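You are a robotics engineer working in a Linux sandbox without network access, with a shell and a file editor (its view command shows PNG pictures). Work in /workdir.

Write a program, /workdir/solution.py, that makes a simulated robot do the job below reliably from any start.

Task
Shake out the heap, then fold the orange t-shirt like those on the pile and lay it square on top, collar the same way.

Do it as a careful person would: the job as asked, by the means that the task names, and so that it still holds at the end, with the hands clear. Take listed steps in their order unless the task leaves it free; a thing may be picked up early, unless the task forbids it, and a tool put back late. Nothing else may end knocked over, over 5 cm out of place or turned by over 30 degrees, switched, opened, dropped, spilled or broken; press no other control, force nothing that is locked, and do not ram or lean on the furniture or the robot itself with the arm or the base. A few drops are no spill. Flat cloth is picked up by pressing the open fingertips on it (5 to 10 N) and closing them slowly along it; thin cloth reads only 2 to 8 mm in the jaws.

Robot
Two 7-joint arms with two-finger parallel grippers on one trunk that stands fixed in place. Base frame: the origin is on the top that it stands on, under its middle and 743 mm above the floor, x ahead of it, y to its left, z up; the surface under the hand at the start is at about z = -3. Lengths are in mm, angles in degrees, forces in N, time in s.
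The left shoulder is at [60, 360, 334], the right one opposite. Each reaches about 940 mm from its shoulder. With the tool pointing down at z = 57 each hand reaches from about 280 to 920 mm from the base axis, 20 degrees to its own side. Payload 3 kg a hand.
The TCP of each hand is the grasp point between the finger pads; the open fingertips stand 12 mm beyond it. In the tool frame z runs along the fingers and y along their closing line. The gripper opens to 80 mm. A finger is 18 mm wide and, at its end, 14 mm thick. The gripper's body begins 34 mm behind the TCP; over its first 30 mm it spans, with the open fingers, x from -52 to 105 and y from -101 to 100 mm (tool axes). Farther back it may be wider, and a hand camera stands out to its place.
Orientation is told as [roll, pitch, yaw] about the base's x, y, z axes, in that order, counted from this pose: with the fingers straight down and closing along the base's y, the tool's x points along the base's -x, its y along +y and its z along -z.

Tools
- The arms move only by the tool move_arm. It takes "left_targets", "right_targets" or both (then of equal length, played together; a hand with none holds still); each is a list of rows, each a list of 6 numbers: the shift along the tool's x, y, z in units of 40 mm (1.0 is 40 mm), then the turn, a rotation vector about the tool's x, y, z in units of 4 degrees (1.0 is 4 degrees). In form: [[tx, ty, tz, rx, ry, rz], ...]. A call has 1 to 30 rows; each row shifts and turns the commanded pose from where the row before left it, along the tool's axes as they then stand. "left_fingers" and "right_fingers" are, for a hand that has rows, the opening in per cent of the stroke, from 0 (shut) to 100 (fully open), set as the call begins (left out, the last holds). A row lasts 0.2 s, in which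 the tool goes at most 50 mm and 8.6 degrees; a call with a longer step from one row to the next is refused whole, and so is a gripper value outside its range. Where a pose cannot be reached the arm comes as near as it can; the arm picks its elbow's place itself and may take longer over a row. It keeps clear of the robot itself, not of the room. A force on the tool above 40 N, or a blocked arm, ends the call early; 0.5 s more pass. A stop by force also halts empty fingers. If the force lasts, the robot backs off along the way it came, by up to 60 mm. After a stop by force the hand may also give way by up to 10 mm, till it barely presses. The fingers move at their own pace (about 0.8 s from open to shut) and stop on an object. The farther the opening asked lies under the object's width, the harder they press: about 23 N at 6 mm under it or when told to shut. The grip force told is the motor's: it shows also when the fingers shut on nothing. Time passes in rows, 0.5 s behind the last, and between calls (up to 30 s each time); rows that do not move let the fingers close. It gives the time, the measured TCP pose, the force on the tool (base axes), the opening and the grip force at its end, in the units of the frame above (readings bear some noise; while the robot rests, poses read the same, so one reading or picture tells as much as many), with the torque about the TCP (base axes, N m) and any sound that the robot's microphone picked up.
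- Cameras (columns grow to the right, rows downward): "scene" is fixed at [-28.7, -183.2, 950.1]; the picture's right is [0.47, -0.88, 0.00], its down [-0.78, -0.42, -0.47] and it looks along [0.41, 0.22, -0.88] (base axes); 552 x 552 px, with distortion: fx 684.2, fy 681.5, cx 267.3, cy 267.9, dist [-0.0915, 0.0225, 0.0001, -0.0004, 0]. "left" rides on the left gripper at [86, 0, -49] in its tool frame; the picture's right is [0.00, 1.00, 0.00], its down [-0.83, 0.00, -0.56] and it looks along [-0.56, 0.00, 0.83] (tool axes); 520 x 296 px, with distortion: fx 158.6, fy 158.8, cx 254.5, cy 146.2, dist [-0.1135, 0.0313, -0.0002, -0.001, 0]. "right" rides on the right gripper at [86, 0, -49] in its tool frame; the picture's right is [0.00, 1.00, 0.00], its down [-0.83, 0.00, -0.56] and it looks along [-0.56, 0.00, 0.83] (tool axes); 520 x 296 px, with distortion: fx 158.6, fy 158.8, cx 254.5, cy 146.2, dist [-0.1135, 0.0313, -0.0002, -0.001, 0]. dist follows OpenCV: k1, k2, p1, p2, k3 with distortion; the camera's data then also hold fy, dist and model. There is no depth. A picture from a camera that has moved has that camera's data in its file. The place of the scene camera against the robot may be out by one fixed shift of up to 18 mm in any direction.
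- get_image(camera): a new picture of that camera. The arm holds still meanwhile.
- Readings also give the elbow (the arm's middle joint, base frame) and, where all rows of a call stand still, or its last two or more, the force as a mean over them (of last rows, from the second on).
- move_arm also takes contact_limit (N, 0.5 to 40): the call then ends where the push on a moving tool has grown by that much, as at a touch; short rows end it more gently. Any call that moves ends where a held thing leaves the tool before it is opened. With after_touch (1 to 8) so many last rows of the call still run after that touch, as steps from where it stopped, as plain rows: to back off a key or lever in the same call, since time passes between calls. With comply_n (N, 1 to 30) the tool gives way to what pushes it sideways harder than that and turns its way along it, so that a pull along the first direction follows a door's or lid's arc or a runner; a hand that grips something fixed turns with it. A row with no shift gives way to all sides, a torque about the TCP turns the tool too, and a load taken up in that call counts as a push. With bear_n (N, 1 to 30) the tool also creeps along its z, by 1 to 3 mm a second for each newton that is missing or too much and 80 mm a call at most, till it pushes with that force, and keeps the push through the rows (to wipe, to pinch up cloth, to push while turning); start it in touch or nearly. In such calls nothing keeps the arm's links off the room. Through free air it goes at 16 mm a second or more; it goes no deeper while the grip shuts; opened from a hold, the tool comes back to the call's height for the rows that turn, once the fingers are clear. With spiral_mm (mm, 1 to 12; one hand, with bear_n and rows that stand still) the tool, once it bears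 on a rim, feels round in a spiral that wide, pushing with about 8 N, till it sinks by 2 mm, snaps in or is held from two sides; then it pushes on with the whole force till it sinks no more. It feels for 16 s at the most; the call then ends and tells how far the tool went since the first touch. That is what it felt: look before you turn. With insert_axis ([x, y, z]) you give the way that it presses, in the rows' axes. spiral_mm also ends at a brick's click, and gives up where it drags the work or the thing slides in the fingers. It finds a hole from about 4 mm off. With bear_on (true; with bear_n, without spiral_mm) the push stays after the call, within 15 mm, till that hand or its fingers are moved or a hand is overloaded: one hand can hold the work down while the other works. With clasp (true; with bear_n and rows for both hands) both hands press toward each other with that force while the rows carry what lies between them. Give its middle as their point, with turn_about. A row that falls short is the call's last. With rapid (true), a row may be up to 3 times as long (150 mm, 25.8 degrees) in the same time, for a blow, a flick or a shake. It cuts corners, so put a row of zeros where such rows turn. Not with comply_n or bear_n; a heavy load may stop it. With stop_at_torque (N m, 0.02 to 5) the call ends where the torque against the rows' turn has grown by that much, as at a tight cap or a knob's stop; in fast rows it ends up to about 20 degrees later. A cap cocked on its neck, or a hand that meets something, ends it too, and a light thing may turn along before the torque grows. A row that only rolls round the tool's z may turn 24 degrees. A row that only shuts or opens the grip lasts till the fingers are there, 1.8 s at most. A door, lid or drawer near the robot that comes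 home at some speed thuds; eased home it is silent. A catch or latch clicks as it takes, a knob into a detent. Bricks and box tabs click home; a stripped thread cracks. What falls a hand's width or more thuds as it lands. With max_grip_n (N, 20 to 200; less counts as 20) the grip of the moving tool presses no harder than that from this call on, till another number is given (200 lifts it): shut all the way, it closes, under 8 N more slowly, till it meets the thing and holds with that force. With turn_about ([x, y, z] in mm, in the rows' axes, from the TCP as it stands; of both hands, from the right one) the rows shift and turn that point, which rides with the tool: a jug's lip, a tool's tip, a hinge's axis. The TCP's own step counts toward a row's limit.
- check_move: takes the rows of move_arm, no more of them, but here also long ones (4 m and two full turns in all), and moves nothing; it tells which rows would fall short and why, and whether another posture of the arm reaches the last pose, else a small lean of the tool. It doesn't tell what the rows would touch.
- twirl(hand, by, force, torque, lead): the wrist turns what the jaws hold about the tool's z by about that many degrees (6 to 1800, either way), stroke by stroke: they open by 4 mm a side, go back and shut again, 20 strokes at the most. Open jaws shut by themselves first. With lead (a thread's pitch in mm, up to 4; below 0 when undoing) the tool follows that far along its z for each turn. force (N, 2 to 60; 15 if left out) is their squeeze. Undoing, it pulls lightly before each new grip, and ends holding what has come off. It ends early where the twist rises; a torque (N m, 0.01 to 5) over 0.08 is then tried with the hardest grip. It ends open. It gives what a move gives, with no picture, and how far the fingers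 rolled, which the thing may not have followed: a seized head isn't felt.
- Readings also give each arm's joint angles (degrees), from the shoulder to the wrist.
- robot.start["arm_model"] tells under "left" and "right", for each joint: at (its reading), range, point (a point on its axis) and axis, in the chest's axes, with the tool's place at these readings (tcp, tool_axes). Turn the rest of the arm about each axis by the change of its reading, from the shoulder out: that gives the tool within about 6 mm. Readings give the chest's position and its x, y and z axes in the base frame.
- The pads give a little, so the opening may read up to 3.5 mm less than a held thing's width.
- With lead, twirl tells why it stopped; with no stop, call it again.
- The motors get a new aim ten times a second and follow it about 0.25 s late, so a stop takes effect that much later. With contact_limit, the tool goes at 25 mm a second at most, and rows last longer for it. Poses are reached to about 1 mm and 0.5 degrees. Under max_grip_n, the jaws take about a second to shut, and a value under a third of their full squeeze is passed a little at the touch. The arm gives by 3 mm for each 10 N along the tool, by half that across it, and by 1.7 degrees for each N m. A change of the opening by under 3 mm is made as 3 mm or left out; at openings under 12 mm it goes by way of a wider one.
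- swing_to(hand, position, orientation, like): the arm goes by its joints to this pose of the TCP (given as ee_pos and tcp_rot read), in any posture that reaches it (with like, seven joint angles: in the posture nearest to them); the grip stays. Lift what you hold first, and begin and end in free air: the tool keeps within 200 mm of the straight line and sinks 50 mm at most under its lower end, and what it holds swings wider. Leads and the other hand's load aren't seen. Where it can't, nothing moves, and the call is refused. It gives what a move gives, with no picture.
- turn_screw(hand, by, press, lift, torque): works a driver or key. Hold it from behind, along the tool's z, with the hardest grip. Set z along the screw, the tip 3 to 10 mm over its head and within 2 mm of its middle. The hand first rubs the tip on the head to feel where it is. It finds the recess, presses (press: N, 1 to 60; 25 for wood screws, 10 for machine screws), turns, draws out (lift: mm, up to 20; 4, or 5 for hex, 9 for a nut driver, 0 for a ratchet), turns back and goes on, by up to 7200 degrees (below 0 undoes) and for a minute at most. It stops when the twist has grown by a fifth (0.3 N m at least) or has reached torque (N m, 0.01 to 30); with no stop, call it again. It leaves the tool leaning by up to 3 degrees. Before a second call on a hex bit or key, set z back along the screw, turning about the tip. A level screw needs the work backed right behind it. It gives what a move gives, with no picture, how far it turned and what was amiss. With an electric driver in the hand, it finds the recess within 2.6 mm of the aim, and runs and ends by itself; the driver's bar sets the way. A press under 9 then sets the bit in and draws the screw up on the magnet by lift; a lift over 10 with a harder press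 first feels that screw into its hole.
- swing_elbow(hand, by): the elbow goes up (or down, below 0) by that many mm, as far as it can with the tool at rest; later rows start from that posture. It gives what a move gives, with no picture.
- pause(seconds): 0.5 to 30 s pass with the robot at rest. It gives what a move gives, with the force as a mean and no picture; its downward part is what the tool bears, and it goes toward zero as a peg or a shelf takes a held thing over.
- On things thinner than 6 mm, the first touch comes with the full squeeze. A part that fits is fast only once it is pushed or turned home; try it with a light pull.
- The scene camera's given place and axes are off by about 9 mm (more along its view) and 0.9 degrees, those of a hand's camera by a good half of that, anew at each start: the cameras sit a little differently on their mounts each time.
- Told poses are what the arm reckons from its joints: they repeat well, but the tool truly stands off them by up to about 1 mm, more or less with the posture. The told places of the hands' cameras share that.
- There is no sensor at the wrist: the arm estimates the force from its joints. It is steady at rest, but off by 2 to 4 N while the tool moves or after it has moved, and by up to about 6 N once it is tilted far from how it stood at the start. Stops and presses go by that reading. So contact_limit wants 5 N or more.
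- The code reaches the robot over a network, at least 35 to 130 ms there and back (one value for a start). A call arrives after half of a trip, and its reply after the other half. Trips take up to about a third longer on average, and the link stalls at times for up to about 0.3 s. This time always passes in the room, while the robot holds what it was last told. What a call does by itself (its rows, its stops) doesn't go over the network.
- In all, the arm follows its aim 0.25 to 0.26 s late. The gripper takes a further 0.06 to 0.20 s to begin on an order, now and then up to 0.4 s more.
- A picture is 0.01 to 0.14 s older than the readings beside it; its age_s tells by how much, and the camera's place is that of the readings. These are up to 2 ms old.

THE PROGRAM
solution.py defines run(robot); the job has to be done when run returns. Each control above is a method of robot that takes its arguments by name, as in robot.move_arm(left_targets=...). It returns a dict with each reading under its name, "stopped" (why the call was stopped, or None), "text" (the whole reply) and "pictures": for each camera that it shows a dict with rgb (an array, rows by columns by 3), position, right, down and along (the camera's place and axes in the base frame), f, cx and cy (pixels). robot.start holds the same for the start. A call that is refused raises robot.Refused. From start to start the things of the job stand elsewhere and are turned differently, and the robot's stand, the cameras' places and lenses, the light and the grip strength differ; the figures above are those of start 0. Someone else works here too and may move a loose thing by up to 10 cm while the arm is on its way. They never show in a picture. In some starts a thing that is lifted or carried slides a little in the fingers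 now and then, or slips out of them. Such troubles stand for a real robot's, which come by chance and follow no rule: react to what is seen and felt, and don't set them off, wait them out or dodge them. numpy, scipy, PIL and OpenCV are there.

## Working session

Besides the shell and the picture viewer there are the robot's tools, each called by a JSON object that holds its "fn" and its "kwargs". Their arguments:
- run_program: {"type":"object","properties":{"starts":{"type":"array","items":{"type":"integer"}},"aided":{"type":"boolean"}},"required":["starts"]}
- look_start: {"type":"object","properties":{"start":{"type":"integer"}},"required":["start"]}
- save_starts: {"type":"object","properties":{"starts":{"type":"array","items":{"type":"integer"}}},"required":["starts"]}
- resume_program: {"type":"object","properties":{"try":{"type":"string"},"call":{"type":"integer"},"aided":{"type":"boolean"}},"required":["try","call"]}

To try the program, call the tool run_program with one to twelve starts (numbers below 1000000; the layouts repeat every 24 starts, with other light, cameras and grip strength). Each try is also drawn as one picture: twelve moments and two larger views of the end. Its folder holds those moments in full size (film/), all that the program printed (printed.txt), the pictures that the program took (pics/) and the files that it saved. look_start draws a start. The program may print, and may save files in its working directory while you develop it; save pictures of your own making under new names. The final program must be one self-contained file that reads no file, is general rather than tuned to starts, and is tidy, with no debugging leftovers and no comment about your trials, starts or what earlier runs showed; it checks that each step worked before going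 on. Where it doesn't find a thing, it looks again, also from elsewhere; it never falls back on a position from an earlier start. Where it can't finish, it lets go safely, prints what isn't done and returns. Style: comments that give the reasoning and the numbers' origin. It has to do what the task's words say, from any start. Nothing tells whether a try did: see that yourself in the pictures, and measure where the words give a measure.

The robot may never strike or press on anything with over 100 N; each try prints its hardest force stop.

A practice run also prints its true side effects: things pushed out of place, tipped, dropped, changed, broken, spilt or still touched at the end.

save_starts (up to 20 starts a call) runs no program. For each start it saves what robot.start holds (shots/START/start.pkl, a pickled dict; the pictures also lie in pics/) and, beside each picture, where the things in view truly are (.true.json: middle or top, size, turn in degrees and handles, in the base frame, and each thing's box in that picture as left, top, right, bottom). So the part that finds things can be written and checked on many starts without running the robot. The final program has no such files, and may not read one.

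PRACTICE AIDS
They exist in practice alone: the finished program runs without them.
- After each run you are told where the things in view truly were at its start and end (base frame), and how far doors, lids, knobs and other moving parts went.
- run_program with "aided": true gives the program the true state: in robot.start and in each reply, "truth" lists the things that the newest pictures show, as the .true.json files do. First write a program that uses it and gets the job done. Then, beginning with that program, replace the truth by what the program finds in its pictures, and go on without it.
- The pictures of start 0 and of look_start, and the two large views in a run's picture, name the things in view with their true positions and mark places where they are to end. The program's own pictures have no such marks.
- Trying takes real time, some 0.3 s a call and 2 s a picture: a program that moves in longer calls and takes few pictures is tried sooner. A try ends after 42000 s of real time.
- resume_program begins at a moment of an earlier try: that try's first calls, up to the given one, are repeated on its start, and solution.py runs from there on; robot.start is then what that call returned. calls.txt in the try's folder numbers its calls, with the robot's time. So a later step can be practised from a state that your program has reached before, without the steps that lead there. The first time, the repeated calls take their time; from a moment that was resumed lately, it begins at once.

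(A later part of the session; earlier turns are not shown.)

```bash
cd /workdir && cat > /tmp/ed2.py <<'E'
import sys; sys.path.insert(0,'/workdir/dev')
from ed import *
between(S,"    def fit(self, cloth, guess):","    def flaw(",'''    def fit(self, cloth, guess):
        def misses(place):
            depth = self.depth(Frame.at(place).to_local(cloth.edge))
            return depth - np.clip(depth, 0, cloth.unseen)

        return Frame.at(optimize.least_squares(misses, guess.place, loss="cauchy", f_scale=8).x)

''')
sub(S,"return np.concatenate([np.minimum(depth, cloth.unseen[::2]), cloth.lack(self.place(FLAT.edge))])","return np.append(depth - np.clip(depth, 0, cloth.unseen[::2]), cloth.lack(self.place(FLAT.edge)))")
# ---- room
sub(P,"OVERHANG = 70                     # so much cloth may hang over the table's edge\n","")
sub(P,"FINGER_ROOM = 32                  # open fingers need flat table this far round the TCP\n","FINGER_SPAN = 56                  # between the middles of the fingers, opened for a pinch\n")
between(P,"        self.pile, self.before_pile, self.from_robot","    def floor(",'''        self.pile, self.before_pile = pile, pile.moved((PILE_SIZE[0] + 55, 0))
        self.on_table, self.from_robot = on_table, from_robot
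        # The open shirt stays before the mast: it doesn't fit between that and an arm's foot.
        self.for_cloth = np.float32(np.min([AMPLE * (1 + on_table / OVERHANG), 1.5 * from_things, grid.xy[..., 0] + 20], 0))
        self.for_packet = np.minimum(on_table + OVERHANG / 2, from_robot)
        # No lean of the hand makes room for a fingertip, so that counts double.
        self.for_finger = 2 * np.min([on_table - 6, from_things - 18, -grid.depth_in(grid.fill(*FOOT_PLATES)) - 10], 0)

    def fingers(self, poses):
        return self.grid.sample(self.for_finger, abreast(poses[..., :2], poses[..., 3], FINGER_SPAN)).min(-1)

    def grip(self, cloth, point, depth):
        """The place nearest to a point that lies so deep in the cloth, with room to pinch."""
        places = cloth.grid.xy[cloth.depth >= min(depth, cloth.depth.max())]
        cramped = np.maximum(0.8 * FINGER_SPAN - self.grid.sample(self.for_finger, places), 0)
        return places[(norm(places - point) + cramped).argmin()]

''')
sub(P,"self.grid.sample(self.for_fingers, holds[..., 0, :, :2]).min(-1), reach)","self.fingers(holds[..., 0, :, :]).min(-1), reach)")
sub(P,"(1 / 4, 1 / 16, 2), (1 / 12","(1 / 4, 1 / 16, 0), (1 / 12")
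sub(P,"    best = descend(shortfalls, np.append(guess, leans), np.append(lowest, 0 * leans - 80), np.append(highest, 0 * leans + 80))",
"""    best = descend(shortfalls, np.append(guess, leans), np.append(lowest, np.where(prices, -80, 0)),
                   np.append(highest, np.where(prices, 80, 0)))""")
sub(P,"    def leaning(trials):","    leans[prices == 0] = 0\n\n    def leaning(trials):")
sub(P,"1 / 16, 1 / 16))\n\n    leans[prices","1 / 16, 1 / 16))\n    leans[prices")
# ---- lays
sub(P,"length, width, places, merits):","length, width, places, merits, lead=0):")
sub(P,"""and the heading on which they get there.
""","""and the heading on which they get there.
    The left point leads: it hangs so much higher and is laid so much farther; the right one lags.
""")
sub(P,"""        for ways in room.manned(hold(abreast(xy, angles, spans), z, angles)):
            at_pinch = room.margin({hand: way[0, :1] for hand, way in ways.items()})
""","""        holds = hold(abreast(xy, angles, spans), z, angles)
        holds[:, 3:-2, :, 2] += lead * MIRROR
        holds[:, -2:, :, :2] += lead * MIRROR[:, None] * heading(angles[:, -2:, None])
        for ways in room.manned(holds):
            at_pinch = min(room.margin(part(ways, np.s_[0, :1])), *room.fingers(holds[0, 0]))
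""")
sub(P,"cloth.inside(tip, 16)[None]","room.grip(cloth, tip, 16)[None]")
sub(P,"cloth.inside(end, 14) for","room.grip(cloth, end, 14) for")
between(P,"# Corners with the direction","    def later(places):\n        sides",'''# Corners with the direction in which they jut out, and pairs of them that the whole shirt can
# hang from, with the heading on which it is then laid and a cost: from the shoulders, the sleeves
# flop over. From a cuff it hangs with the hem nearly plumb, or the hem would fall into a pleat.
CORNERS = {"hem": (HEM, heading(140)), "cuff": (CUFF, heading(80)), "shoulder": (SHOULDER_SEAM - (-4, 14), heading(20))}
EDGES = ((("hem", -1), ("hem", 1), 180, 0), (("shoulder", 1), ("shoulder", -1), 0, 45),
         (("hem", 1), ("cuff", 1), 95, 0), (("cuff", -1), ("hem", -1), -95, 0))


def plans_by_edge(room, cloth, lie, held):
    """Hung from both ends of an edge, the shirt comes to lie flat; it is to lie on its front."""
''')
between(P,"    for *ends, cost in EDGES:","# ------------------------------------------------"+"---------------- plans for folding",'''    for *ends, toward, cost in EDGES:
        corners, outward = np.stack([np.array(CORNERS[name]) * (1, side) for name, side in ends], 1)
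        grips = corners - 24 * outward
        # Where the cloth lies doubled, a pinch catches both parts. A small flap is taken at its crease.
        doubled = (lie.overlap(grips) > -15) & (abs(lie.past_fold(grips)) > 25)
        if doubled.any() and cloth.area < NEARLY_FLAT:
            continue
        tips, aims = (np.where(doubled[:, None], lie.frame.to_base(local), lie.place(local)) for local in (corners, grips))
        points = np.array([room.grip(cloth, cloth.corner(tip, unit(tip - aim)) + aim - tip, 14) for tip, aim in zip(tips, aims)])
        cost += np.maximum(norm(points - aims) - 15, 0).sum() / 3
        # The grip that left the shirt like this would do so again.
        cost += 40 * all(any(norm(point - before) < 90 for before in held) for point in points)
        for flips in (False, True):
            pair, lying, turn = (points[::-1], grips[::-1] * MIRROR, -toward) if flips else (points, grips, toward)
            hands = Frame(lying.mean(0), turn)
            lead, half = hands.to_local(lying[0])
            places = np.column_stack([in_places(hands.origin, frames), frames[:, 2] + turn])
            plans += [(score - cost - 50 * (flips != front_up), ways) for score, ways in
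                      lay_plans(room, pair, angle_of(pair[0] - pair[1]) - 90, cloth.middle,
                                -hands.to_local(FLAT.outline)[:, 0].min(), 2 * half + 20, places, merits, lead)]
    return plans


''')
sub(P,"DIAGONAL = 545 ","NEARLY_FLAT = 0.8 * FLAT.area\nDIAGONAL = 545 ")
sub(P,"[5, 5, 0, -5, -15, -15, -15])","[EDGE_TILT, 5, 0, -5, -15, -15, -15])")
sub(P,"[-5, -5, 0, 0, 0, 0, 0, -5, -15, -15]","[-EDGE_TILT, -5, 0, 0, 0, 0, 0, -5, -15, -15]")
sub(P,"[-5, -5] + [0] * 8","[-EDGE_TILT, -5] + [0] * 8")
# ---- slides keep the body on the table
sub(P,"""                  room.holding(press, places), np.full(len(places), AMPLE)]""","""                  AMPLE + 2 * room.grid.sample(room.on_table, in_places(body, places)).min(-1),
                  room.holding(press, places), np.full(len(places), AMPLE)]""")
sub(P,"""    here, shares = frame.place, np.linspace(0, 1, 5)[:, None]
""","""    here, shares = frame.place, np.linspace(0, 1, 5)[:, None]
    body = np.clip(outline, (-np.inf, -CREASE), (np.inf, CREASE))
""")
sub(P,"(far_hand, 90), (far_hand, 180))","(far_hand, 80), (far_hand, 160))")
sub(P,"(short, 0, 260),\n                   (0, -100, 100)","(short, 0, 180),\n                   (0, -50, 50)")
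# ---- drag
between(P,"def drag_plans(room, packet):",None,'''def dragged(packet, grip, path):
    """The packet's frames as a point of it is drawn along a path; it turns freely about that point."""
    frames = [packet]
    for step, point in zip(np.diff(path, axis=0), path[1:]):
        lever = frames[-1].to_base(grip) - frames[-1].origin
        turn = np.degrees(step @ left_of(lever) / (lever @ lever + SPREAD ** 2))
        frames.append(Frame(point, frames[-1].angle + turn).moved(-grip))
    return frames


def drag_plans(room, packet):
    """One hand drags the packet onto the pile by that point of its folded edge that squares it best."""
    pile, shares = room.pile, np.linspace(0, 1, 9)
    drags = []
    for grip, bow in itertools.product(folded_edge(range(-80, 81, 20), END_BITE / 2), np.linspace(-0.3, 0.3, 21)):
        start, end = packet.to_base(grip), pile.to_base(grip)
        path = start + np.outer(shares, end - start) + np.outer(bow * np.sin(np.pi * shares), left_of(end - start))
        frames = dragged(packet, grip, path)
        off = misplacement(frames[-1], pile)
        # Cloth can't be pushed, and a packet that meets the pile askew would shove it.
        if (off < min(0.7 * misplacement(packet, pile), 30) and (end - start) @ unit(start - packet.origin) > -4
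                and all(abs(wrap(frame.angle - pile.angle)) < 30 for frame in frames)
                and room.grid.sample(room.from_robot, path[:5]).min() > CREASE - 25 - abs(grip[1])):
            drags.append((off + abs(grip[1]) * norm(end - start) / 400 + 10 * abs(bow), grip[1], path))
    if not drags:
        return []
    _, y, path = min(drags, key=lambda drag: drag[0])
    distance, floor = norm(path[-1] - path[0]), room.floor(path[0])
    # Held lower, the drooping corners would catch on the pile's edge and push it along.
    heights = ON_PILE + np.minimum(np.where(shares < 0.5, 1 / 3, 0.7 * (1 - shares)) * distance, 38)
    xy = np.vstack([*(packet.to_base(folded_edge([y], x)) for x in ((END_BITE - BESIDE) / 2, END_BITE)),
                    path, path[-1] - STEP_OFF * pile.x])
    angles = packet.angle + 180 + np.array([0, 0, *shares, 1]) * wrap(pile.angle - packet.angle)
    holds = hold(abreast(xy, angles, 0), [floor + ON_TABLE + 6, floor + 36, *heights, ON_PILE], angles,
                 [-EDGE_TILT, -5] + [0] * 8 + [-10, -10])
    return [(room.margin(ways), ways) for ways in room.manned(holds)]


''')
sub(P,"AXLE = 195                        # a dragged packet follows like a trailer with its axle so far back","SPREAD = 97                       # the mean distance of its weight from its middle")
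sub(P,"    axle = AXLE - PILE_SIZE[0] / 2\n","    axle = 2 * SPREAD ** 2 / PILE_SIZE[0]         # a dragged packet follows like a trailer\n")
# ---- job
sub(J,"self.allowance = 0 ","self.route = {}           # the ways from the last pinch on\n        self.allowance = 0 ")
sub(J,"""        if max(map(arms.opening, ways)) > 4:
            arms.stay(ways)
""","""        before = np.inf
        while 3 < (width := max(map(arms.opening, ways))) < before - 1:       # the jaws may still be closing
            before = width
            arms.stay(ways)
""")
sub(J,"        arms = self.arms\n        self.press(ways, opening, thickness)","        arms, self.route = self.arms, dict(ways)\n        self.press(ways, opening, thickness)")
between(J,"    def let_go(self):","        with contextlib.suppress(Trouble):\n            arms.stay(HANDS, STROKE / 2)",'''    def let_go(self):
        """Take whatever hangs from the hands back the way it came, open them and lift them clear."""
        arms, ways = self.arms, self.route
        if any(EMPTY_JAWS < arms.opening(hand) < 20 and arms.pose(hand)[2] > 130 for hand in ways):
            reached = sum(norm(way[:, :3] - arms.pose(hand)[:3]) for hand, way in ways.items()).argmin()
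            with contextlib.suppress(Trouble):
                arms.follow(part(ways, slice(np.clip(reached, 1, HANGING), 0, -1)), CALM)
''')
sub(J,"plans_by_edge(self.room, cloth, lie), 40","plans_by_edge(self.room, cloth, lie, held), 40")
sub(J,"if cloth.area > 0.8 * FLAT.area:","if cloth.area > NEARLY_FLAT:")
between(J,"    def fold(self","    def fold_up(",'''    def fold(self, shape, frame, holds_for, bite, press, lead=None):
        """Make one fold, first sliding the shirt if the arms lack room; gives its frame."""
        slides = misses = 0
        while slides + misses < 5:
            cloth, frame = self.see(shape, frame)
            holds = holds_for(cloth, frame, bite + 6 * misses)
            holds[0, :, 5] /= 1 + 2 * misses      # after a miss, the hand bites deeper and stands straighter
            plans = [(self.room.margin(ways), ways) for ways in self.room.manned(in_places(holds, frame.place))]
            log('FOLD', frame.place, self.room.holding(holds, frame.place), why(self.room, max(plans, key=lambda p: p[0])[1]))
            roomy = self.room.holding(holds[::2], frame.place) > -14 - 8 * slides and misses < 2 + slides
            if not (ways := roomy and self.get_ready(plans, -50)):
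                frame = self.slide(frame, shape, press, functools.partial(self.room.holding, holds[::2]), lead)
                slides += 1
            elif self.pinch(ways, bite + 6 * misses + BESIDE, 8):
                self.bear(part(ways, slice(1, -1)), CALM)
                self.release(ways, 24)
                return frame
            else:
                self.let_go()
                misses += 1
        raise Trouble("a fold could not be made")

''')
sub(J,"ROUNDS, ALLOWANCES = 8, (0,)","ROUNDS, ALLOWANCES = 9, (0,)")
sub('/workdir/dev/hook.py',"room.grid.sample(room.for_fingers,w[:1,:2])","room.fingers(w[:1])")
sub('/workdir/dev/simhook.py',"self.room.middle","np.array([300.,0])")
sub('/workdir/dev/simhook.py',"c=Cloth(g,m,m*1.)","ot=depth_in_box(self.table.to_local(g.xy),TABLE_SIZE); m&=ot>-5; c=Cloth(g,m,m*1.,ot)")
sub('/workdir/dev/simhook.py',"t=angle_of(a-b)-90; fr=","t=angle_of(a-b)-90; t=t if opening==50 or OUT[-1][-1]!='d' else 95*np.sign(wrap(t)); fr=")
E
python3 /tmp/ed2.py && sed -n '/def carry(self/,/def work/p' src/50_job.py | head -5
```

```text
    def carry(self, packet):
        """Carry the packet to the pile with both hands; gives its new frame, or None if they can't."""
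        for wanted in (15, 35, 55):
            if ways := self.get_ready(carry_plans(self.room, packet, wanted), -3 * wanted):
                break
```

```bash
cd /workdir && cat > /tmp/ed3.py <<'E'
import sys; sys.path.insert(0,'/workdir/dev')
from ed import *
sub(J,"""        if not self.pinch(ways, END_BITE + BESIDE, 20):
            self.let_go()
            return packet
        self.bear(part(ways, slice(1, OVER_PILE""","""        if not self.pinch(ways, END_BITE + BESIDE, 20):
            raise Trouble("a pinch caught no cloth")
        self.bear(part(ways, slice(1, OVER_PILE""")
sub(J,"""        if not self.pinch(ways, END_BITE + BESIDE, 20):
            self.let_go()
            return packet
""","""        if not self.pinch(ways, END_BITE + BESIDE, 20):
            raise Trouble("a pinch caught no cloth")
""")
between(J,"        for tries in range(1, 6):","            self.views = self.view_closely(guess.origin)",'''        for tries in range(1, 7):
            try:
                if self.room.floor(packet.to_base(0.7 * PACKET.edge)).any():
                    guess = self.drag(packet) or self.carry(packet)
                else:
                    self.check_pile(self.view_closely(self.room.pile.origin), 0)
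                    guess = self.carry(packet) or self.drag(packet) or self.line_up(packet, tries * AMPLE)
            except Trouble as trouble:
                print(f"Taking the folded shirt up again: {trouble}")
                self.let_go()
                guess = self.see(PACKET, packet)[1]
            if not guess:
                break
''')
sub(J,"if least(clearances(ways)) > -25 and least(map(self.room.over_pile, ways.values())) > -12:","if least(clearances(ways)) > -25 and all(self.room.keeps_off(way) for way in ways.values()):")
sub(P,"    def margin(self, ways):",'''    def keeps_off(self, way):
        """Whether the hand stays off the pile, and its fingertips off any edge."""
        return self.over_pile(way).min() > -12 and (way[0, 2] > PILE_HEIGHT or self.fingers(way[0]) > -22)

    def margin(self, ways):''')
E
python3 /tmp/ed3.py && bash dev/build.sh dev/hook.py && export OMP_NUM_THREADS=1 OPENBLAS_NUM_THREADS=1 && timeout 570 python3 dev/sim.py $(seq 0 23)
```

```text
0 51s T8 E31 G37d fo24 fo24 fo7 ca-95 dr104
1 15s T35 E8 G12d fo2 sl-11 fo-8 sl-14 fo-12 ca0
2 24s T40 E38 G39d fo30 fo14 sl19 fo24 sl-40 sl13 sl13 sl12 sl13 sl14 < the folded shirt lies 294 mm >
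3 18s T36 E8 G16d fo8 sl7 fo12 sl15 fo21 sl-56 ca-5
4 49s T20 E-2 sh-44 < [ 0.1 -0.   0.1  2.2  0.5 -0.> sh-44 < [ 0.1 -0.   0.1  2.2  0.5 -0.> sh-44 < [ 0.1 -0.   0.1  2.2  0.5 -0.> sh-44 < [ 0.1 -0.   0.1  2.2  0.5 -0.> sh-44 < [ 0.1 -0.   0.1  2.2  0.5 -0.> sh-44 < [ 0.1 -0.   0.1  2.2  0.5 -0.> sh-44 < [ 0.1 -0.   0.1  2.2  0.5 -0.> < the shirt would not lie flat> < the shirt is not folded and o>
5 33s T38 E33 G35d fo73 fo25 sl17 fo21 sl-42 ca-23 dr17
6 15s T22 E-24 G-10d fo-8 sl-13 fo-3 sl-5 fo1 ca-1
7 36s T4 E20 G15d fo11 fo-8 sl15 fo27 ca-27 dr91
8 19s T14 E1 G-36s fo13 sl13 sl11 fo16 sl-5 fo-29 sl-33 ca-3
9 17s T18 E1 G-32d fo-8 sl-5 fo-1 sl-22 fo-5 ca-6
10 16s T37 E5 G16d fo6 fo-8 sl18 fo7 ca-5
11 24s T40 E36 G-5s fo67 fo9 fo14 ca-20 dr-21
12 26s T18 E-19 G-58s fo-1 sl-7 fo10 sl-38 sl-39 sl-39 sl-39 sl-39 < a fold could not be made> < the shirt is not folded and o>
13 22s T24 E-5 G-30d fo-8 sl4 fo8 sl-9 fo3 sl0 ca-2
14 33s T27 E22 G31d fo26 fo-3 sl17 fo22 ca-23 dr48
15 29s T38 E32 G36d fo34 fo0 sl14 fo24 ca-24 dr42
16 50s T39 E34 G-1d fo26 fo-12 sl6 fo19 ca-21
17 30s T40 E35 G40d fo42 fo-8 fo-13 ca-23
18 29s T40 E35 G40d fo31 fo9 sl20 fo23 ca-20
19 14s T25 E-20 G-25d < there is no room to work on t> < the shirt is not folded and o>
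20 14s T30 E-3 G17d fo29 fo1 sl11 fo22 sl-48 ca-1
21 26s T37 E37 G-12d fo10 fo-8 sl1 fo19 ca-12
22 31s T37 E32 G38d fo42 fo-9 sl20 fo25 ca-27
23 25s T12 E25 G10d fo12 sl19 sl13 fo18 sl9 fo23 ca-12
```

```bash
cd /workdir && python3 dev/simshow.py /tmp/a.png 4 390 2 4 8 9 12 19 13 0; for n in 12 19; do echo == $n; grep "FOLD\|READY\|SLID\|FLAT" /tmp/f_start$n/log.txt | bash dev/lg.sh | tail -9 | cut -c1-150; done; grep "eased" /tmp/f_start19/log.txt | tail -3; echo == 2;  grep "READY\|SLID\|STACK\|eased" /tmp/f_start2/log.txt | tail -6 | cut -c1-200
```

```text
== 12
FOLD [ 236.2 -252.5 -318.9] -38.9 pilel@0=-39 fingl@0=-33 arms@6=-29
READY -39 ['left','right'] pilel@0=8 jointR@0=25 nearr@0=44
SLID (([-0.4,-3.1]),0.7)
FOLD [ 238.4 -255.5 -318.1] -38.5 pilel@0=-39 arms@6=-34 fingl@0=-32
READY -39 ['left','right'] pilel@0=8 jointR@0=25 nearr@0=44
SLID (([-0.5,-3.1]),0.7)
FOLD [ 240.4 -258.4 -317.4] -39.5 arms@6=-40 pilel@0=-38 fingl@0=-35
READY -39 ['left','right'] pilel@3=8 jointR@4=25 nearr@4=44
SLID (([2.2,2.7]),-0.7)
== 19
READY 25 ['right'] mastR@0=17 jointR@1=27 nearr@1=35
READY -20 ['right','left'] mastL@12=13 jointL@12=14 jointR@12=15
READY -25 ['right','left'] jointR@0=12 arms@12=13 farl@12=28
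FLAT False flaw 2.1 [-132.4 17.1]
FOLD [586.7 -86.3 190. ] -43.1 fingr@0=-43 arms@4=14 jointL@1=25
[14s] eased -73 [] ['right', 'left'] [30.7 17.2  0. ] fingl@0=-58 jointR@4=16 selfR@4=28
[14s] eased -30 [] ['right', 'left'] [12.8 10.8  0. ] fingl@0=-32 jointR@4=-2 arms@0=17
[15s] eased -76 [] ['right', 'left'] [30.6 17.2  0. ] fingl@0=-58 jointR@4=15 selfR@4=26
== 2
[24s] eased -59 [] ['right'] [ 7.4 10.6  8.7] farr@11=-49 jointR@11=-49 piler@11=-19
[24s] eased -91 [] ['right'] [15.6 19.5 11.9] farr@11=-40 jointR@11=-40 piler@10=-38
[25s] eased 0 [] ['right'] [0. 0. 0.] arms@4=15 fingr@0=77 piler@0=79
[25s] READY 14 ['right'] arms@4=16 fingr@0=77 piler@0=79
[25s] SLID (array([ 4.1, -0.1]), -1.2148456663102252)
[25s] STACK (array([-4.4, -2.1]), -0.6853346632855164) (array([292.3,  13. ]), 0.950357994344472) 294.13916771959305
```

View /tmp/a.png

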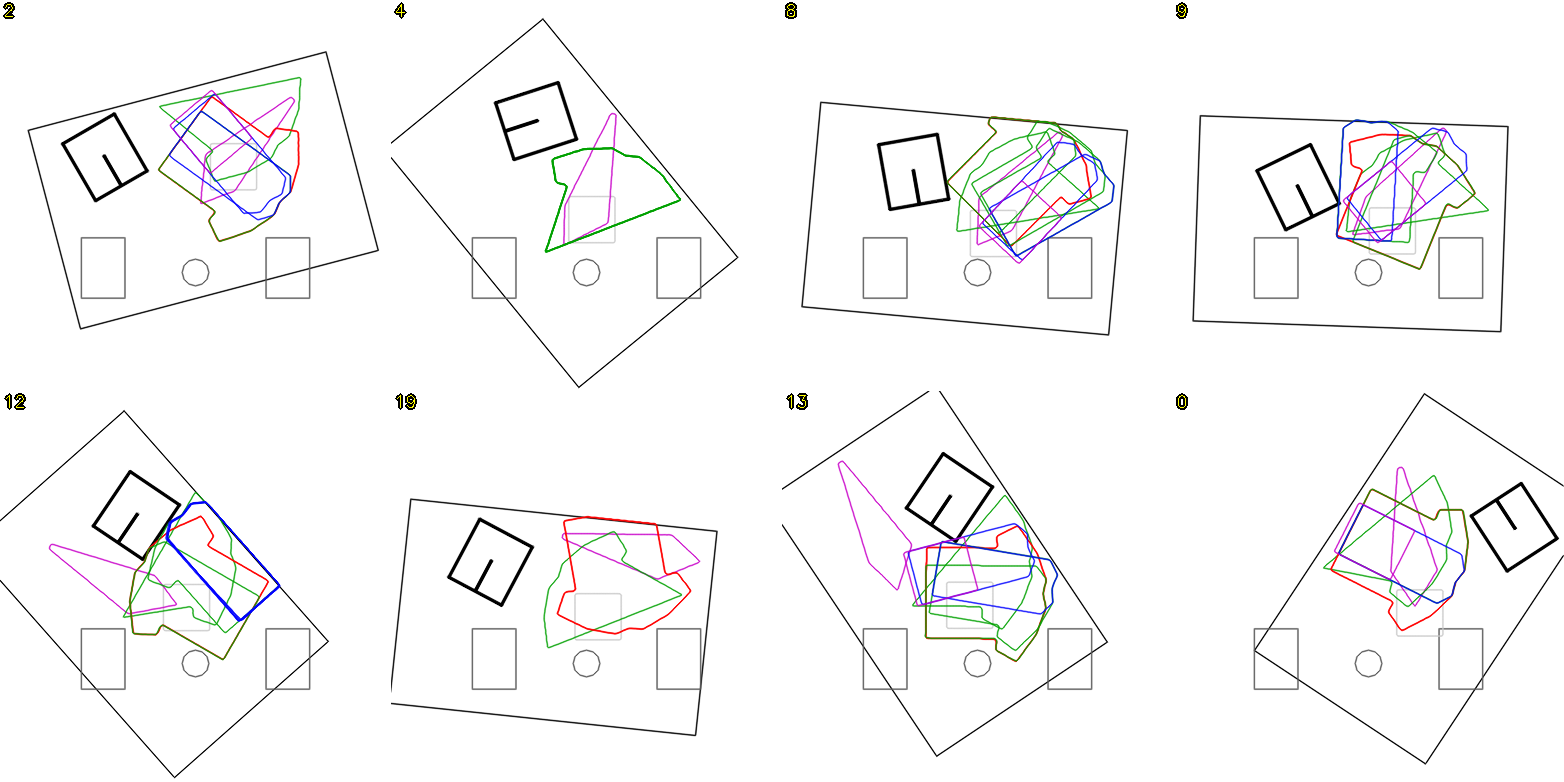

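```bash
cd /workdir && cat > /tmp/ed4.py <<'E'
import sys; sys.path.insert(0,'/workdir/dev')
from ed import *
between(S,'        """Where a ray from inside leaves','    def cut_off','''        """Where a ray last leaves the cloth, all in a frame's own axes."""
        ray = start + np.arange(400)[::-1, None] * np.asarray(toward)
        return ray[np.minimum(self.grid.sample(self.depth, frame.to_base(ray)), 0).argmax()]

''')
sub(A,"for each 6 mm that","for each 7.5 mm that"); sub(A,"6 * norm(legs[..., 3:])","7.5 * norm(legs[..., 3:])")
sub(P,"        return least(clearances(ways) + [self.over_pile(way) for way in ways.values()])",
"""        *own, between = clearances(ways)      # the hands can still lean away from each other
        return least([*own, np.maximum(between, between / 2), *map(self.over_pile, ways.values())])""")
sub(J,"""                frame = self.slide(frame, shape, press, functools.partial""","""                press = pinch_at(*(frame.to_local(self.room.grip(cloth, at, 56)) for at in frame.to_base(presses)))
                frame = self.slide(frame, shape, press, functools.partial""")
sub(J,"bite, press, lead=None):\n        \"\"\"Make one","bite, presses, lead=None):\n        \"\"\"Make one")
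sub(J,"pinch_at((380, y), (60, y))","((380, y), (60, y))"); sub(J,"pinch_at((390, 0), (70, 0))","((390, 0), (70, 0))")
sub(J,"held, nearly_flat = [], 0","held, nearly_flat, failures = [], 0, 0")
sub(J,"in self.choices(cloth, lie, held):","in itertools.islice(self.choices(cloth, lie, held), failures // 2, None):")
sub(J,"held = [way[-1, :2] for way in ways.values()]","held, failures = [way[-1, :2] for way in ways.values()], 0")
sub(J,"                held = []\n","                held, failures = [], failures + 1\n")
between(J,"    def carry(self, packet):","        if not self.pinch(ways, END_BITE",'''    def carry(self, packet, least_score):
        """Carry the packet to the pile with both hands; gives its new frame, or None if they can't."""
        for more_room in (0, 20, 40):
            plans = carry_plans(self.room, packet, AMPLE / 2 + more_room, least_score - 3 * more_room)
            if (ways := self.get_ready(plans)) or not plans:
                break
        if not ways:
            return None
''')
sub(P,"def carry_plans(room, packet, wanted):","def carry_plans(room, packet, wanted, least_score):")
sub(P,"    return sorted(plans, key=lambda plan: -plan[0])[:4]","    return ranked(plans, least_score)[:4]")
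sub(P,"def probes_of(","def ranked(plans, least_score):\n    return sorted([plan for plan in plans if plan[0] > least_score], key=lambda plan: -plan[0])\n\n\ndef probes_of(")
between(J,"        plans = sorted([plan for plan in plans","            _, ways = eased(","        for (score, plan), wanted in itertools.product(ranked(plans, least_score)[:10], (AMPLE / 2, 1.5 * AMPLE)):\n")
between(J,"    def line_up(self","    def stack(",'''    def line_up(self, packet, to_drag, wanted):
        """Slide the packet before the pile's collar, or else turn it like the pile where both hands reach."""
        before = self.room.before_pile

        def later(places):
            if to_drag:
                return AMPLE - norm(before.to_local(in_places(PACKET.outline, places)) - PACKET.outline).mean(-1) / 2
            reach = np.minimum(self.room.holding(pinch_at(*folded_edge((85, -85), 10)), places), wanted)
            return reach - wanted - 20 - abs(wrap(places[:, 2] - before.angle)) / 3

        return self.slide(packet, PACKET, pinch_at((-10, 0), (-10, 0)), later)

    def bring_nearer(self, packet, tries):
        """Take the packet a step toward its place; gives its new frame, or None if nothing helps."""
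        if self.room.floor(packet.to_base(0.7 * PACKET.edge)).any():
            return self.drag(packet) or self.carry(packet, -15)
        self.check_pile(self.view_closely(self.room.pile.origin), 0)
        room = self.room
        to_drag = (tries < 3 and room.lying(PACKET.outline, room.before_pile.place) > 0
                   and ranked(drag_plans(room, room.before_pile), 0))
        return (self.carry(packet, -8 if to_drag else -30 - 10 * tries) or self.drag(packet)
                or self.line_up(packet, to_drag, tries * AMPLE))

''')
between(J,"                if self.room.floor(packet.to_base(0.7 * PACKET.edge)).any():\n                    guess","            except Trouble as trouble:\n                print(f\"Taking the folded","                guess = self.bring_nearer(packet, tries)\n")
E
python3 /tmp/ed4.py && bash dev/build.sh dev/hook.py && export OMP_NUM_THREADS=1 OPENBLAS_NUM_THREADS=1 && timeout 570 python3 dev/sim.py $(seq 0 23)
```

```text
0 30s T29 E34 G38d fo24 fo20 fo-5 sl-17 dr8
1 17s T36 E8 G5d fo1 sl-12 fo-8 sl-11 fo-7 ca0
2 15s T40 E38 G39d fo30 fo15 sl19 fo23 sl-49 ca-5 dr104
3 17s T36 E13 G16d fo8 sl7 fo13 sl14 fo24 sl-54 ca-3
4 54s T20 E-38 G-1d fo0 sl5 fo7 sl-23 sl-12 fo-28 sl-61 sl19 ca-5
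5 32s T38 E34 G34d fo73 fo13 sl17 fo19 sl-41 ca-23 dr10
6 17s T29 E-28 G-10d fo-8 fo-8 sl-24 sl-1 fo3 ca-1
7 30s T4 E20 G13d fo17 fo-8 sl8 fo22 sl2 dr8
8 20s T14 E0 G-17d fo10 sl15 sl15 fo20 sl-6 fo-23 sl-33 ca-3
9 20s T15 E1 G8d fo10 sl13 sl12 fo21 sl-10 fo-22 sl-36 ca-5
10 18s T36 E6 G17d fo4 fo-8 sl19 fo18 ca-5
11 22s T40 E36 G25d fo105 fo11 sl15 fo31 ca-21
12 18s T18 E-9 G-52s fo-9 sl-5 fo8 sl-32 sl-29 fo-29 ca0
13 23s T24 E5 G-26d fo-8 sl5 fo8 sl-8 fo3 sl2 ca-2
14 34s T27 E14 G33d fo24 sl18 fo25 fo24 ca-23 dr48
15 37s T38 E34 G36d fo38 fo2 sl13 fo24 ca-24 dr28
16 57s T39 E34 G-4d fo30 sl20 fo23 fo24 ca-20
17 39s T40 E35 G40d fo42 fo-8 fo-13 ca-20
18 30s T40 E34 G-6s fo38 fo16 fo25 ca-20
19 21s T27 E-17 G-21d fo21 sl10 sl9 fo18 sl-7 fo-1 sl-48 ca-3
20 16s T30 E0 G20d fo43 fo8 sl10 fo18 sl-48 ca-1
21 32s T37 E37 G-3d fo30 fo2 sl16 fo24 ca-12
22 37s T37 E32 G38d fo55 fo6 fo-5 ca-27
23 30s T12 E23 G19d fo22 sl3 fo21 sl22 fo26 sl-43 ca-8 dr-18
```

{"fn": "run_program", "kwargs": {"starts": [77,83,62,63,64,89,90,46,48,55,33,49], "aided": true}}

```text
start 77: the program ran to its end; ended at 707 s after 291 calls; force stops 0; side effects: none; picture: runs/041_start77/film.png
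truly, at the start (base frame, mm): orange t-shirt middle [223.0, 96.0, 29.0], its own corners (two of the hem, then the upper outer ends) [[202.0, 34.0, -4.0], [198.0, 104.0, -4.0], [296.0, 166.0, -2.0], [267.0, 92.0, -5.0]], the middle of its top edge [253.0, 88.0, 63.0], 17% lying open
truly, at the end (base frame, mm): orange t-shirt middle [-146.0, -118.0, 41.0], its own corners (two of the hem, then the upper outer ends) [[-55.0, -116.0, -4.0], [-128.0, -238.0, 6.0], [-139.0, -175.0, 39.0], [-48.0, -87.0, 40.0]], the middle of its top edge [-77.0, -190.0, -4.0], 27% lying open; folded orange t-shirt middle [-211.0, -65.0, 25.0], turned -128.0 degrees; folded orange t-shirt middle [-202.0, -74.0, 5.0], turned -131.0 degrees
The shirt is folded and lies on the pile.

start 83: the program ran to its end; ended at 514 s after 245 calls; force stops 0; side effects: none; picture: runs/041_start83/film.png
truly, at the start (base frame, mm): orange t-shirt middle [330.0, 77.0, 31.0], its own corners (two of the hem, then the upper outer ends) [[277.0, 39.0, -2.0], [314.0, 98.0, -2.0], [430.0, 91.0, 0.0], [363.0, 48.0, -3.0]], the middle of its top edge [349.0, 53.0, 65.0], 17% lying open
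truly, at the end (base frame, mm): orange t-shirt middle [-216.0, -58.0, 52.0], its own corners (two of the hem, then the upper outer ends) [[-123.0, -122.0, 44.0], [-254.0, -177.0, 54.0], [-216.0, -130.0, 43.0], [-193.0, -103.0, 43.0]], the middle of its top edge [-161.0, -154.0, 40.0], 28% lying open; folded orange t-shirt middle [-190.0, -75.0, 27.0], turned -160.0 degrees; folded orange t-shirt middle [-199.0, -89.0, 7.0], turned -162.0 degrees
Not done: the folded shirt lies 151 mm off the pile's edges

start 62: the program ran to its end; ended at 805 s after 388 calls; force stops 1, the hardest at 40 N; side effects: none; picture: runs/041_start62/film.png
truly, at the start (base frame, mm): orange t-shirt middle [139.0, 68.0, 29.0], its own corners (two of the hem, then the upper outer ends) [[104.0, 14.0, -5.0], [117.0, 82.0, -5.0], [228.0, 117.0, -2.0], [181.0, 52.0, -5.0]], the middle of its top edge [166.0, 53.0, 63.0], 17% lying open
truly, at the end (base frame, mm): orange t-shirt middle [-284.0, -110.0, 52.0], its own corners (two of the hem, then the upper outer ends) [[-183.0, -161.0, 0.0], [-359.0, -238.0, -2.0], [-373.0, -146.0, 49.0], [-263.0, -90.0, 40.0]], the middle of its top edge [-214.0, -141.0, 29.0], 23% lying open; folded orange t-shirt middle [-316.0, -53.0, 25.0], turned -147.0 degrees; folded orange t-shirt middle [-321.0, -68.0, 4.0], turned -149.0 degrees
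Taking the folded shirt up again: a hand fell short of its aim
Beginning anew: the arms are in each other's way
Not done: the shirt is not folded and on the pile

start 63: the program ran to its end; ended at 587 s after 284 calls; force stops 0; side effects: none; picture: runs/041_start63/film.png
truly, at the start (base frame, mm): orange t-shirt middle [200.0, 131.0, 29.0], its own corners (two of the hem, then the upper outer ends) [[155.0, 84.0, -4.0], [180.0, 148.0, -4.0], [295.0, 163.0, -2.0], [238.0, 108.0, -5.0]], the middle of its top edge [223.0, 111.0, 63.0], 17% lying open
truly, at the end (base frame, mm): orange t-shirt middle [-275.0, -57.0, 49.0], its own corners (two of the hem, then the upper outer ends) [[-154.0, -36.0, 39.0], [-291.0, -185.0, -4.0], [-231.0, -125.0, 41.0], [-217.0, 14.0, 50.0]], the middle of its top edge [-176.0, -111.0, 38.0], 27% lying open; folded orange t-shirt middle [-260.0, -53.0, 25.0], turned -124.0 degrees; folded orange t-shirt middle [-250.0, -62.0, 5.0], turned -127.0 degrees
Taking the shirt up again: a pinch caught no cloth
The shirt is folded and lies on the pile.

start 64: the program ran to its end; ended at 410 s after 194 calls; force stops 0; side effects: none; picture: runs/041_start64/film.png
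truly, at the start (base frame, mm): orange t-shirt middle [265.0, 100.0, 29.0], its own corners (two of the hem, then the upper outer ends) [[253.0, 36.0, -5.0], [239.0, 104.0, -5.0], [328.0, 179.0, -2.0], [309.0, 101.0, -5.0]], the middle of its top edge [296.0, 96.0, 62.0], 17% lying open
truly, at the end (base frame, mm): orange t-shirt middle [435.0, 34.0, 11.0], its own corners (two of the hem, then the upper outer ends) [[444.0, 121.0, -5.0], [657.0, 143.0, -2.0], [587.0, 127.0, -5.0], [176.0, -26.0, 9.0]], the middle of its top edge [433.0, 35.0, 27.0], 30% lying open; folded orange t-shirt middle [-156.0, -139.0, 25.0], turned -144.0 degrees; folded orange t-shirt middle [-161.0, -156.0, 4.0], turned -147.0 degrees
Beginning anew: the shirt would not lie flat
Not done: the shirt is not folded and on the pile

start 89: the program ran to its end; ended at 444 s after 217 calls; force stops 0; side effects: none; picture: runs/041_start89/film.png
truly, at the start (base frame, mm): orange t-shirt middle [299.0, 53.0, 28.0], its own corners (two of the hem, then the upper outer ends) [[261.0, 1.0, -5.0], [277.0, 68.0, -5.0], [389.0, 99.0, -3.0], [340.0, 36.0, -6.0]], the middle of its top edge [325.0, 36.0, 62.0], 17% lying open
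truly, at the end (base frame, mm): orange t-shirt middle [-209.0, -155.0, 49.0], its own corners (two of the hem, then the upper outer ends) [[-123.0, -186.0, 36.0], [-202.0, -268.0, 49.0], [-222.0, -238.0, 48.0], [-186.0, -143.0, 40.0]], the middle of its top edge [-91.0, -213.0, 36.0], 30% lying open; folded orange t-shirt middle [-200.0, -164.0, 24.0], turned -128.0 degrees; folded orange t-shirt middle [-190.0, -174.0, 4.0], turned -131.0 degrees
The shirt is folded and lies on the pile.

start 90: the program ran to its end; ended at 493 s after 216 calls; force stops 0; side effects: none; picture: runs/041_start90/film.png
truly, at the start (base frame, mm): orange t-shirt middle [296.0, 52.0, 33.0], its own corners (two of the hem, then the upper outer ends) [[289.0, -12.0, -1.0], [270.0, 54.0, -1.0], [352.0, 137.0, 2.0], [340.0, 58.0, -1.0]], the middle of its top edge [326.0, 51.0, 67.0], 17% lying open
truly, at the end (base frame, mm): orange t-shirt middle [359.0, 175.0, 3.0], its own corners (two of the hem, then the upper outer ends) [[345.0, 435.0, 5.0], [573.0, 313.0, -1.0], [537.0, -51.0, 5.0], [158.0, 145.0, 1.0]], the middle of its top edge [260.0, 3.0, 0.0], 89% lying open
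Beginning anew: the shirt would not lie flat
Not done: the shirt is not folded and on the pile

start 46: the program ran to its end; ended at 717 s after 329 calls; force stops 0; side effects: small tee is still touched; picture: runs/041_start46/film.png
truly, at the start (base frame, mm): orange t-shirt middle [214.0, 36.0, 26.0], its own corners (two of the hem, then the upper outer ends) [[211.0, -29.0, -8.0], [188.0, 37.0, -8.0], [266.0, 123.0, -5.0], [258.0, 44.0, -8.0]], the middle of its top edge [245.0, 36.0, 59.0], 17% lying open
truly, at the end (base frame, mm): orange t-shirt middle [-35.0, -87.0, 28.0], its own corners (two of the hem, then the upper outer ends) [[51.0, -168.0, -6.0], [-150.0, -170.0, 43.0], [-163.0, -93.0, 41.0], [-3.0, -127.0, -4.0]], the middle of its top edge [-22.0, -184.0, 1.0], 26% lying open; folded orange t-shirt middle [-186.0, -156.0, 22.0], turned -104.0 degrees; folded orange t-shirt middle [-178.0, -165.0, 1.0], turned -107.0 degrees
Beginning anew: no hand can get over that spot
Not done: the shirt is not folded and on the pile

start 48: the program ran to its end; ended at 623 s after 291 calls; force stops 0; side effects: none; picture: runs/041_start48/film.png
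truly, at the start (base frame, mm): orange t-shirt middle [351.0, -211.0, 27.0], its own corners (two of the hem, then the upper outer ends) [[325.0, -152.0, -7.0], [375.0, -200.0, -7.0], [344.0, -312.0, -4.0], [315.0, -238.0, -7.0]], the middle of its top edge [324.0, -225.0, 60.0], 17% lying open
truly, at the end (base frame, mm): orange t-shirt middle [506.0, -145.0, 5.0], its own corners (two of the hem, then the upper outer ends) [[603.0, -227.0, 6.0], [535.0, -272.0, 6.0], [557.0, -127.0, 13.0], [578.0, -104.0, 3.0]], the middle of its top edge [549.0, -221.0, -2.0], 28% lying open; folded orange t-shirt middle [382.0, 284.0, 23.0], turned 78.0 degrees; folded orange t-shirt middle [375.0, 290.0, 2.0], turned 76.0 degrees
Beginning anew: the folded shirt came undone
Not done: the shirt is not folded and on the pile

start 55: the program ran to its end; ended at 595 s after 301 calls; force stops 0; side effects: none; picture: runs/041_start55/film.png
truly, at the start (base frame, mm): orange t-shirt middle [146.0, -155.0, 34.0], its own corners (two of the hem, then the upper outer ends) [[196.0, -195.0, 0.0], [130.0, -175.0, 0.0], [105.0, -62.0, 3.0], [165.0, -115.0, 0.0]], the middle of its top edge [163.0, -130.0, 68.0], 17% lying open; folded orange t-shirt middle [435.0, -475.0, 30.0], turned -23.0 degrees; folded orange t-shirt middle [443.0, -465.0, 9.0], turned -26.0 degrees
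truly, at the end (base frame, mm): orange t-shirt middle [433.0, -481.0, 54.0], its own corners (two of the hem, then the upper outer ends) [[456.0, -359.0, 56.0], [545.0, -429.0, 56.0], [454.0, -507.0, 45.0], [377.0, -469.0, 49.0]], the middle of its top edge [477.0, -399.0, 46.0], 26% lying open; folded orange t-shirt middle [420.0, -499.0, 30.0], turned -26.0 degrees; folded orange t-shirt middle [443.0, -466.0, 9.0], turned -26.0 degrees
Not done: the folded shirt lies 35 mm off the pile's edges

start 33: the program ran to its end; ended at 386 s after 214 calls; force stops 0; side effects: none; picture: runs/041_start33/film.png
truly, at the start (base frame, mm): orange t-shirt middle [162.0, -93.0, 27.0], its own corners (two of the hem, then the upper outer ends) [[152.0, -30.0, -6.0], [188.0, -89.0, -6.0], [130.0, -190.0, -4.0], [121.0, -110.0, -7.0]], the middle of its top edge [132.0, -100.0, 61.0], 17% lying open; folded orange t-shirt middle [338.0, 277.0, 23.0], turned 116.0 degrees; folded orange t-shirt middle [326.0, 279.0, 2.0], turned 114.0 degrees
truly, at the end (base frame, mm): orange t-shirt middle [206.0, -163.0, 5.0], its own corners (two of the hem, then the upper outer ends) [[98.0, -120.0, 2.0], [154.0, -48.0, 3.0], [279.0, -142.0, 2.0], [191.0, -162.0, -3.0]], the middle of its top edge [130.0, -85.0, -1.0], 28% lying open; folded orange t-shirt middle [338.0, 277.0, 23.0], turned 116.0 degrees; folded orange t-shirt middle [326.0, 279.0, 2.0], turned 114.0 degrees
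Beginning anew: stopped in row 6 (left hand): the arm was blocked (arm near the other arm); the commanded pose is now the measured one
Not done: the shirt is not folded and on the pile

start 49: the program ran to its end; ended at 619 s after 303 calls; force stops 0; side effects: none; picture: runs/041_start49/film.png
truly, at the start (base frame, mm): orange t-shirt middle [239.0, -25.0, 28.0], its own corners (two of the hem, then the upper outer ends) [[269.0, 32.0, -5.0], [262.0, -37.0, -5.0], [155.0, -82.0, -3.0], [196.0, -14.0, -6.0]], the middle of its top edge [211.0, -12.0, 62.0], 17% lying open; folded orange t-shirt middle [597.0, 203.0, 24.0], turned 65.0 degrees; folded orange t-shirt middle [585.0, 210.0, 4.0], turned 63.0 degrees
truly, at the end (base frame, mm): orange t-shirt middle [588.0, 196.0, 44.0], its own corners (two of the hem, then the upper outer ends) [[447.0, 113.0, -5.0], [522.0, 341.0, 38.0], [594.0, 244.0, 40.0], [499.0, 167.0, 52.0]], the middle of its top edge [501.0, 259.0, 40.0], 33% lying open; folded orange t-shirt middle [585.0, 210.0, 4.0], turned 63.0 degrees
The shirt is folded and lies on the pile.
```

```bash
cd /workdir; python3 dev/lays.py runs/041_*; cat > dev/ends.py <<'E'
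# ends.py out cols size dir[:looks] : top-down views about the pile (at its top's height) with truth
import sys; sys.path.insert(0,'/workdir/dev')
from show import *
from judge import judge
size=int(sys.argv[3]); ims=[]; names=[]
for a in sys.argv[4:]:
    dd,_,ks=a.partition(':'); al=sorted(glob.glob(dd+'/look*.pkl'))
    for f in [al[int(k)-(int(k)>0)] for k in (ks or '-1').split(',')]:
        d=loadlook(f); P=d['pile']; R=int(os.environ.get('REACH',240)); g=Grid((R-190,0),R,2*R/size); loc=g.xy; g.xy=P.to_base(loc); im=topdown(d,g,d['z']+52)
        def px(p): return np.int32(g.index(P.to_local(np.array(p,ndmin=2)[:,:2]))[:,::-1]*16)
        T=d['truth']
        if T.get('pile'): cv2.polylines(im,[px(Frame(T['pile']['centre'][:2],T['pile']['yaw']+90).to_base(PACKET.outline))],True,(0,0,0),1,cv2.LINE_AA,4)
        else: cv2.polylines(im,[px(P.to_base(PACKET.outline))],True,(0,0,0),1,cv2.LINE_AA,4)
        if t:=T.get('shirt'):
            cv2.polylines(im,[px(t['corners'])],True,(255,255,0),1,cv2.LINE_AA,4)
            for p,col in zip(t['own_corners']+[t['neck']],[(255,0,0),(255,0,0),(0,255,0),(0,255,0),(255,0,255)]): cv2.circle(im,tuple((px(p)[0]//16).tolist()),2,col,-1)
        ims.append(im[::-1,::-1]); names.append(f.split('start')[-1].replace('/look',':')[:-4])
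tile(ims,int(sys.argv[2]),sys.argv[1],names)
E
python3 dev/ends.py /tmp/a.png 5 310 runs/041_start77:-2,-1 runs/041_start83:-1 runs/041_start63:-2,-1 runs/041_start89 runs/041_start49 runs/041_start55:-2,-1 runs/041_start62; for n in 77 83 62 63 89 46 48 55 33 49; do echo == $n; grep "STACK\|PRINT" runs/041_start$n/log.txt | bash dev/lg.sh; done
```

```text
33 T22(c17/5.7)34 E1(h17/3.6 c4/5.7 532)61 G3(c29/3.9 h29/3.0 361)92
46 T38(c22/6.3)34 E35(c25/4.1 h22/3.3 543)66 G0(c28/4.4 h24/3.7 361)86 G12(h49/3.0 c21/3.3 361)82 G-3(c15/2.6 h73/1.9 363)78 G-6(h26/3.3 c15/4.1 362)88
48 T36(c15/6.3)34 T40(h13/4.0)34 E33(c33/5.3 h17/2.6 544)63 G24(c21/3.0 h17/3.3 359)91 G-1(h66/5.0 c9/2.0 337)76 T40(c17/3.6)36 E33(c19/4.3 h7/3.0 546)70 G20(h22/3.6 c23/3.3 358)99
49 T34(c19/5.5)35 E12(h11/5.5 c1/2.7 535)62 G12(c19/2.7 h26/2.0 361)87 G-13(h24/4.7 h45/3.5 299)78 G-16(c16/3.5 h21/3.9 363)95 G-5(h22/3.5 h12/3.1 289)85 G3(c12/3.5 h20/5.5 363)94
55 T-1(c19/5.1)36 E20(c14/4.4 h14/4.4 545)65 G17(c26/3.0 h26/3.0 360)90 G5(h24/4.4 c13/3.0 360)95 G22(h26/3.7 h26/3.7 318)90
62 T35(c19/5.7)31 E-11(c35/3.0 h14/4.6 543)66 G29(c21/3.5 h26/4.3 362)86 G-13(h40/5.9 h30/3.5 242)79 G-5(h25/3.5 c28/3.8 328)90
63 T40(c10/5.9)33 E37(h6/4.8 c10/3.3 544)63 G35(c29/2.6 h16/3.3 360)94 G14(h12/2.6 h39/0.0)95 G40(c24/3.3 h15/3.3 366)94
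64 T40(h22/10.8)28 T40(h4/5.2)43 E-32(h11/2.0 c16/7.2 510)75 T39(h116/7.2)28 T38(c148/4.6)32 E35(h22/6.8 c80/5.2 502)54 T40(c63/3.8)37 E37(c22/4.0 c19/4.8 543)72 T40(c56/4.4)-1
77 T34(c14/6.1)35 E35(c13/6.2 c9/3.6 518)70 G38(h23/3.4 h30/4.1 341)89 G22(c33/3.5 h29/4.4 358)93
83 T40(c20/6.7)31 E40(h15/3.4 c21/4.2 539)67 G39(c24/3.6 h27/3.6 359)96 G24(h22/2.2 h65/3.9 270)80 G32(c20/5.0 h16/3.6 362)96
89 T39(c13/5.9)33 E36(h13/7.0 c19/4.1 510)63 G37(c26/3.7 h35/1.9 359)96
90 T38(c22/6.5)31 E35(h17/6.1 c28/3.7 541)59 T40(c21/4.8)35 E36(c24/4.1 h16/3.7 542)68 G33(h24/3.1 c23/3.7 364)92 G19(c19/4.1 h24/3.7 360)89 G10(h33/4.4 c21/3.4 364)85 G-6(h68/4.4 h15/2.7 235)81 G23(c34/3.1 h6/3.7 362)-1
== 77
PRINT (([7.5,2.1]),0.7)
STACK (([ 0.9,-1.7]),2.7) (([541.6,596.4]),3.0) 602.9
STACK (([-84.5,-13.3]),8.1) (([10.6, 2.5]),0.2) 11.0
== 83
PRINT (([ 4.6,-5. ]),-3.1)
STACK (([ 25.3,139.9]),-5.1) (([ 25.3,139.9]),-5.1) 151.1
== 62
PRINT (([ 6.4,-4.7]),-5.2)
STACK (([ 12.9,-11.7]),-20.2) (([420.1,568.5]),-21.8) 621.4
== 63
PRINT (([-15.5, 2.7]),-0.6)
STACK (([ -6.7,-12.1]),-3.5) (([50.4,-6.4]),-9.5) 69.9
STACK (([ 8.7,-1.7]),18.9) (([ 8.7,-1.7]),18.9) 50.1
STACK (([-4.6,-8.4]),3.1) (([-4.6,-8.4]),3.1) 15.2
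== 89
PRINT (([-7.2,-8.1]),-6.1)
STACK (([-2.8,-2.4]),-3.0) (([412.9,483.7]),-2.6) 489.5
STACK (([4.3,5.8]),0.7) (([4.3,5.8]),0.7) 7.3
== 46
PRINT (([-0.5, 4.5]),-4.1)
== 48
PRINT (([ 0.2,-3.1]),-4.6)
== 55
PRINT (([-6.6, 5.3]),1.8)
STACK (([-3.9, 1.9]),-2.1) (([296.7, -1.9]),-2.9) 302.4
STACK (([-7.1,-9.8]),-10.9) (([-7.1,-9.8]),-10.9) 34.9
== 33
== 49
PRINT (([-1.5, 5.6]),0.7)
STACK (([ 3.2,-3.3]),-2.1) (([ 3.2,-3.3]),-2.1) 7.8
```

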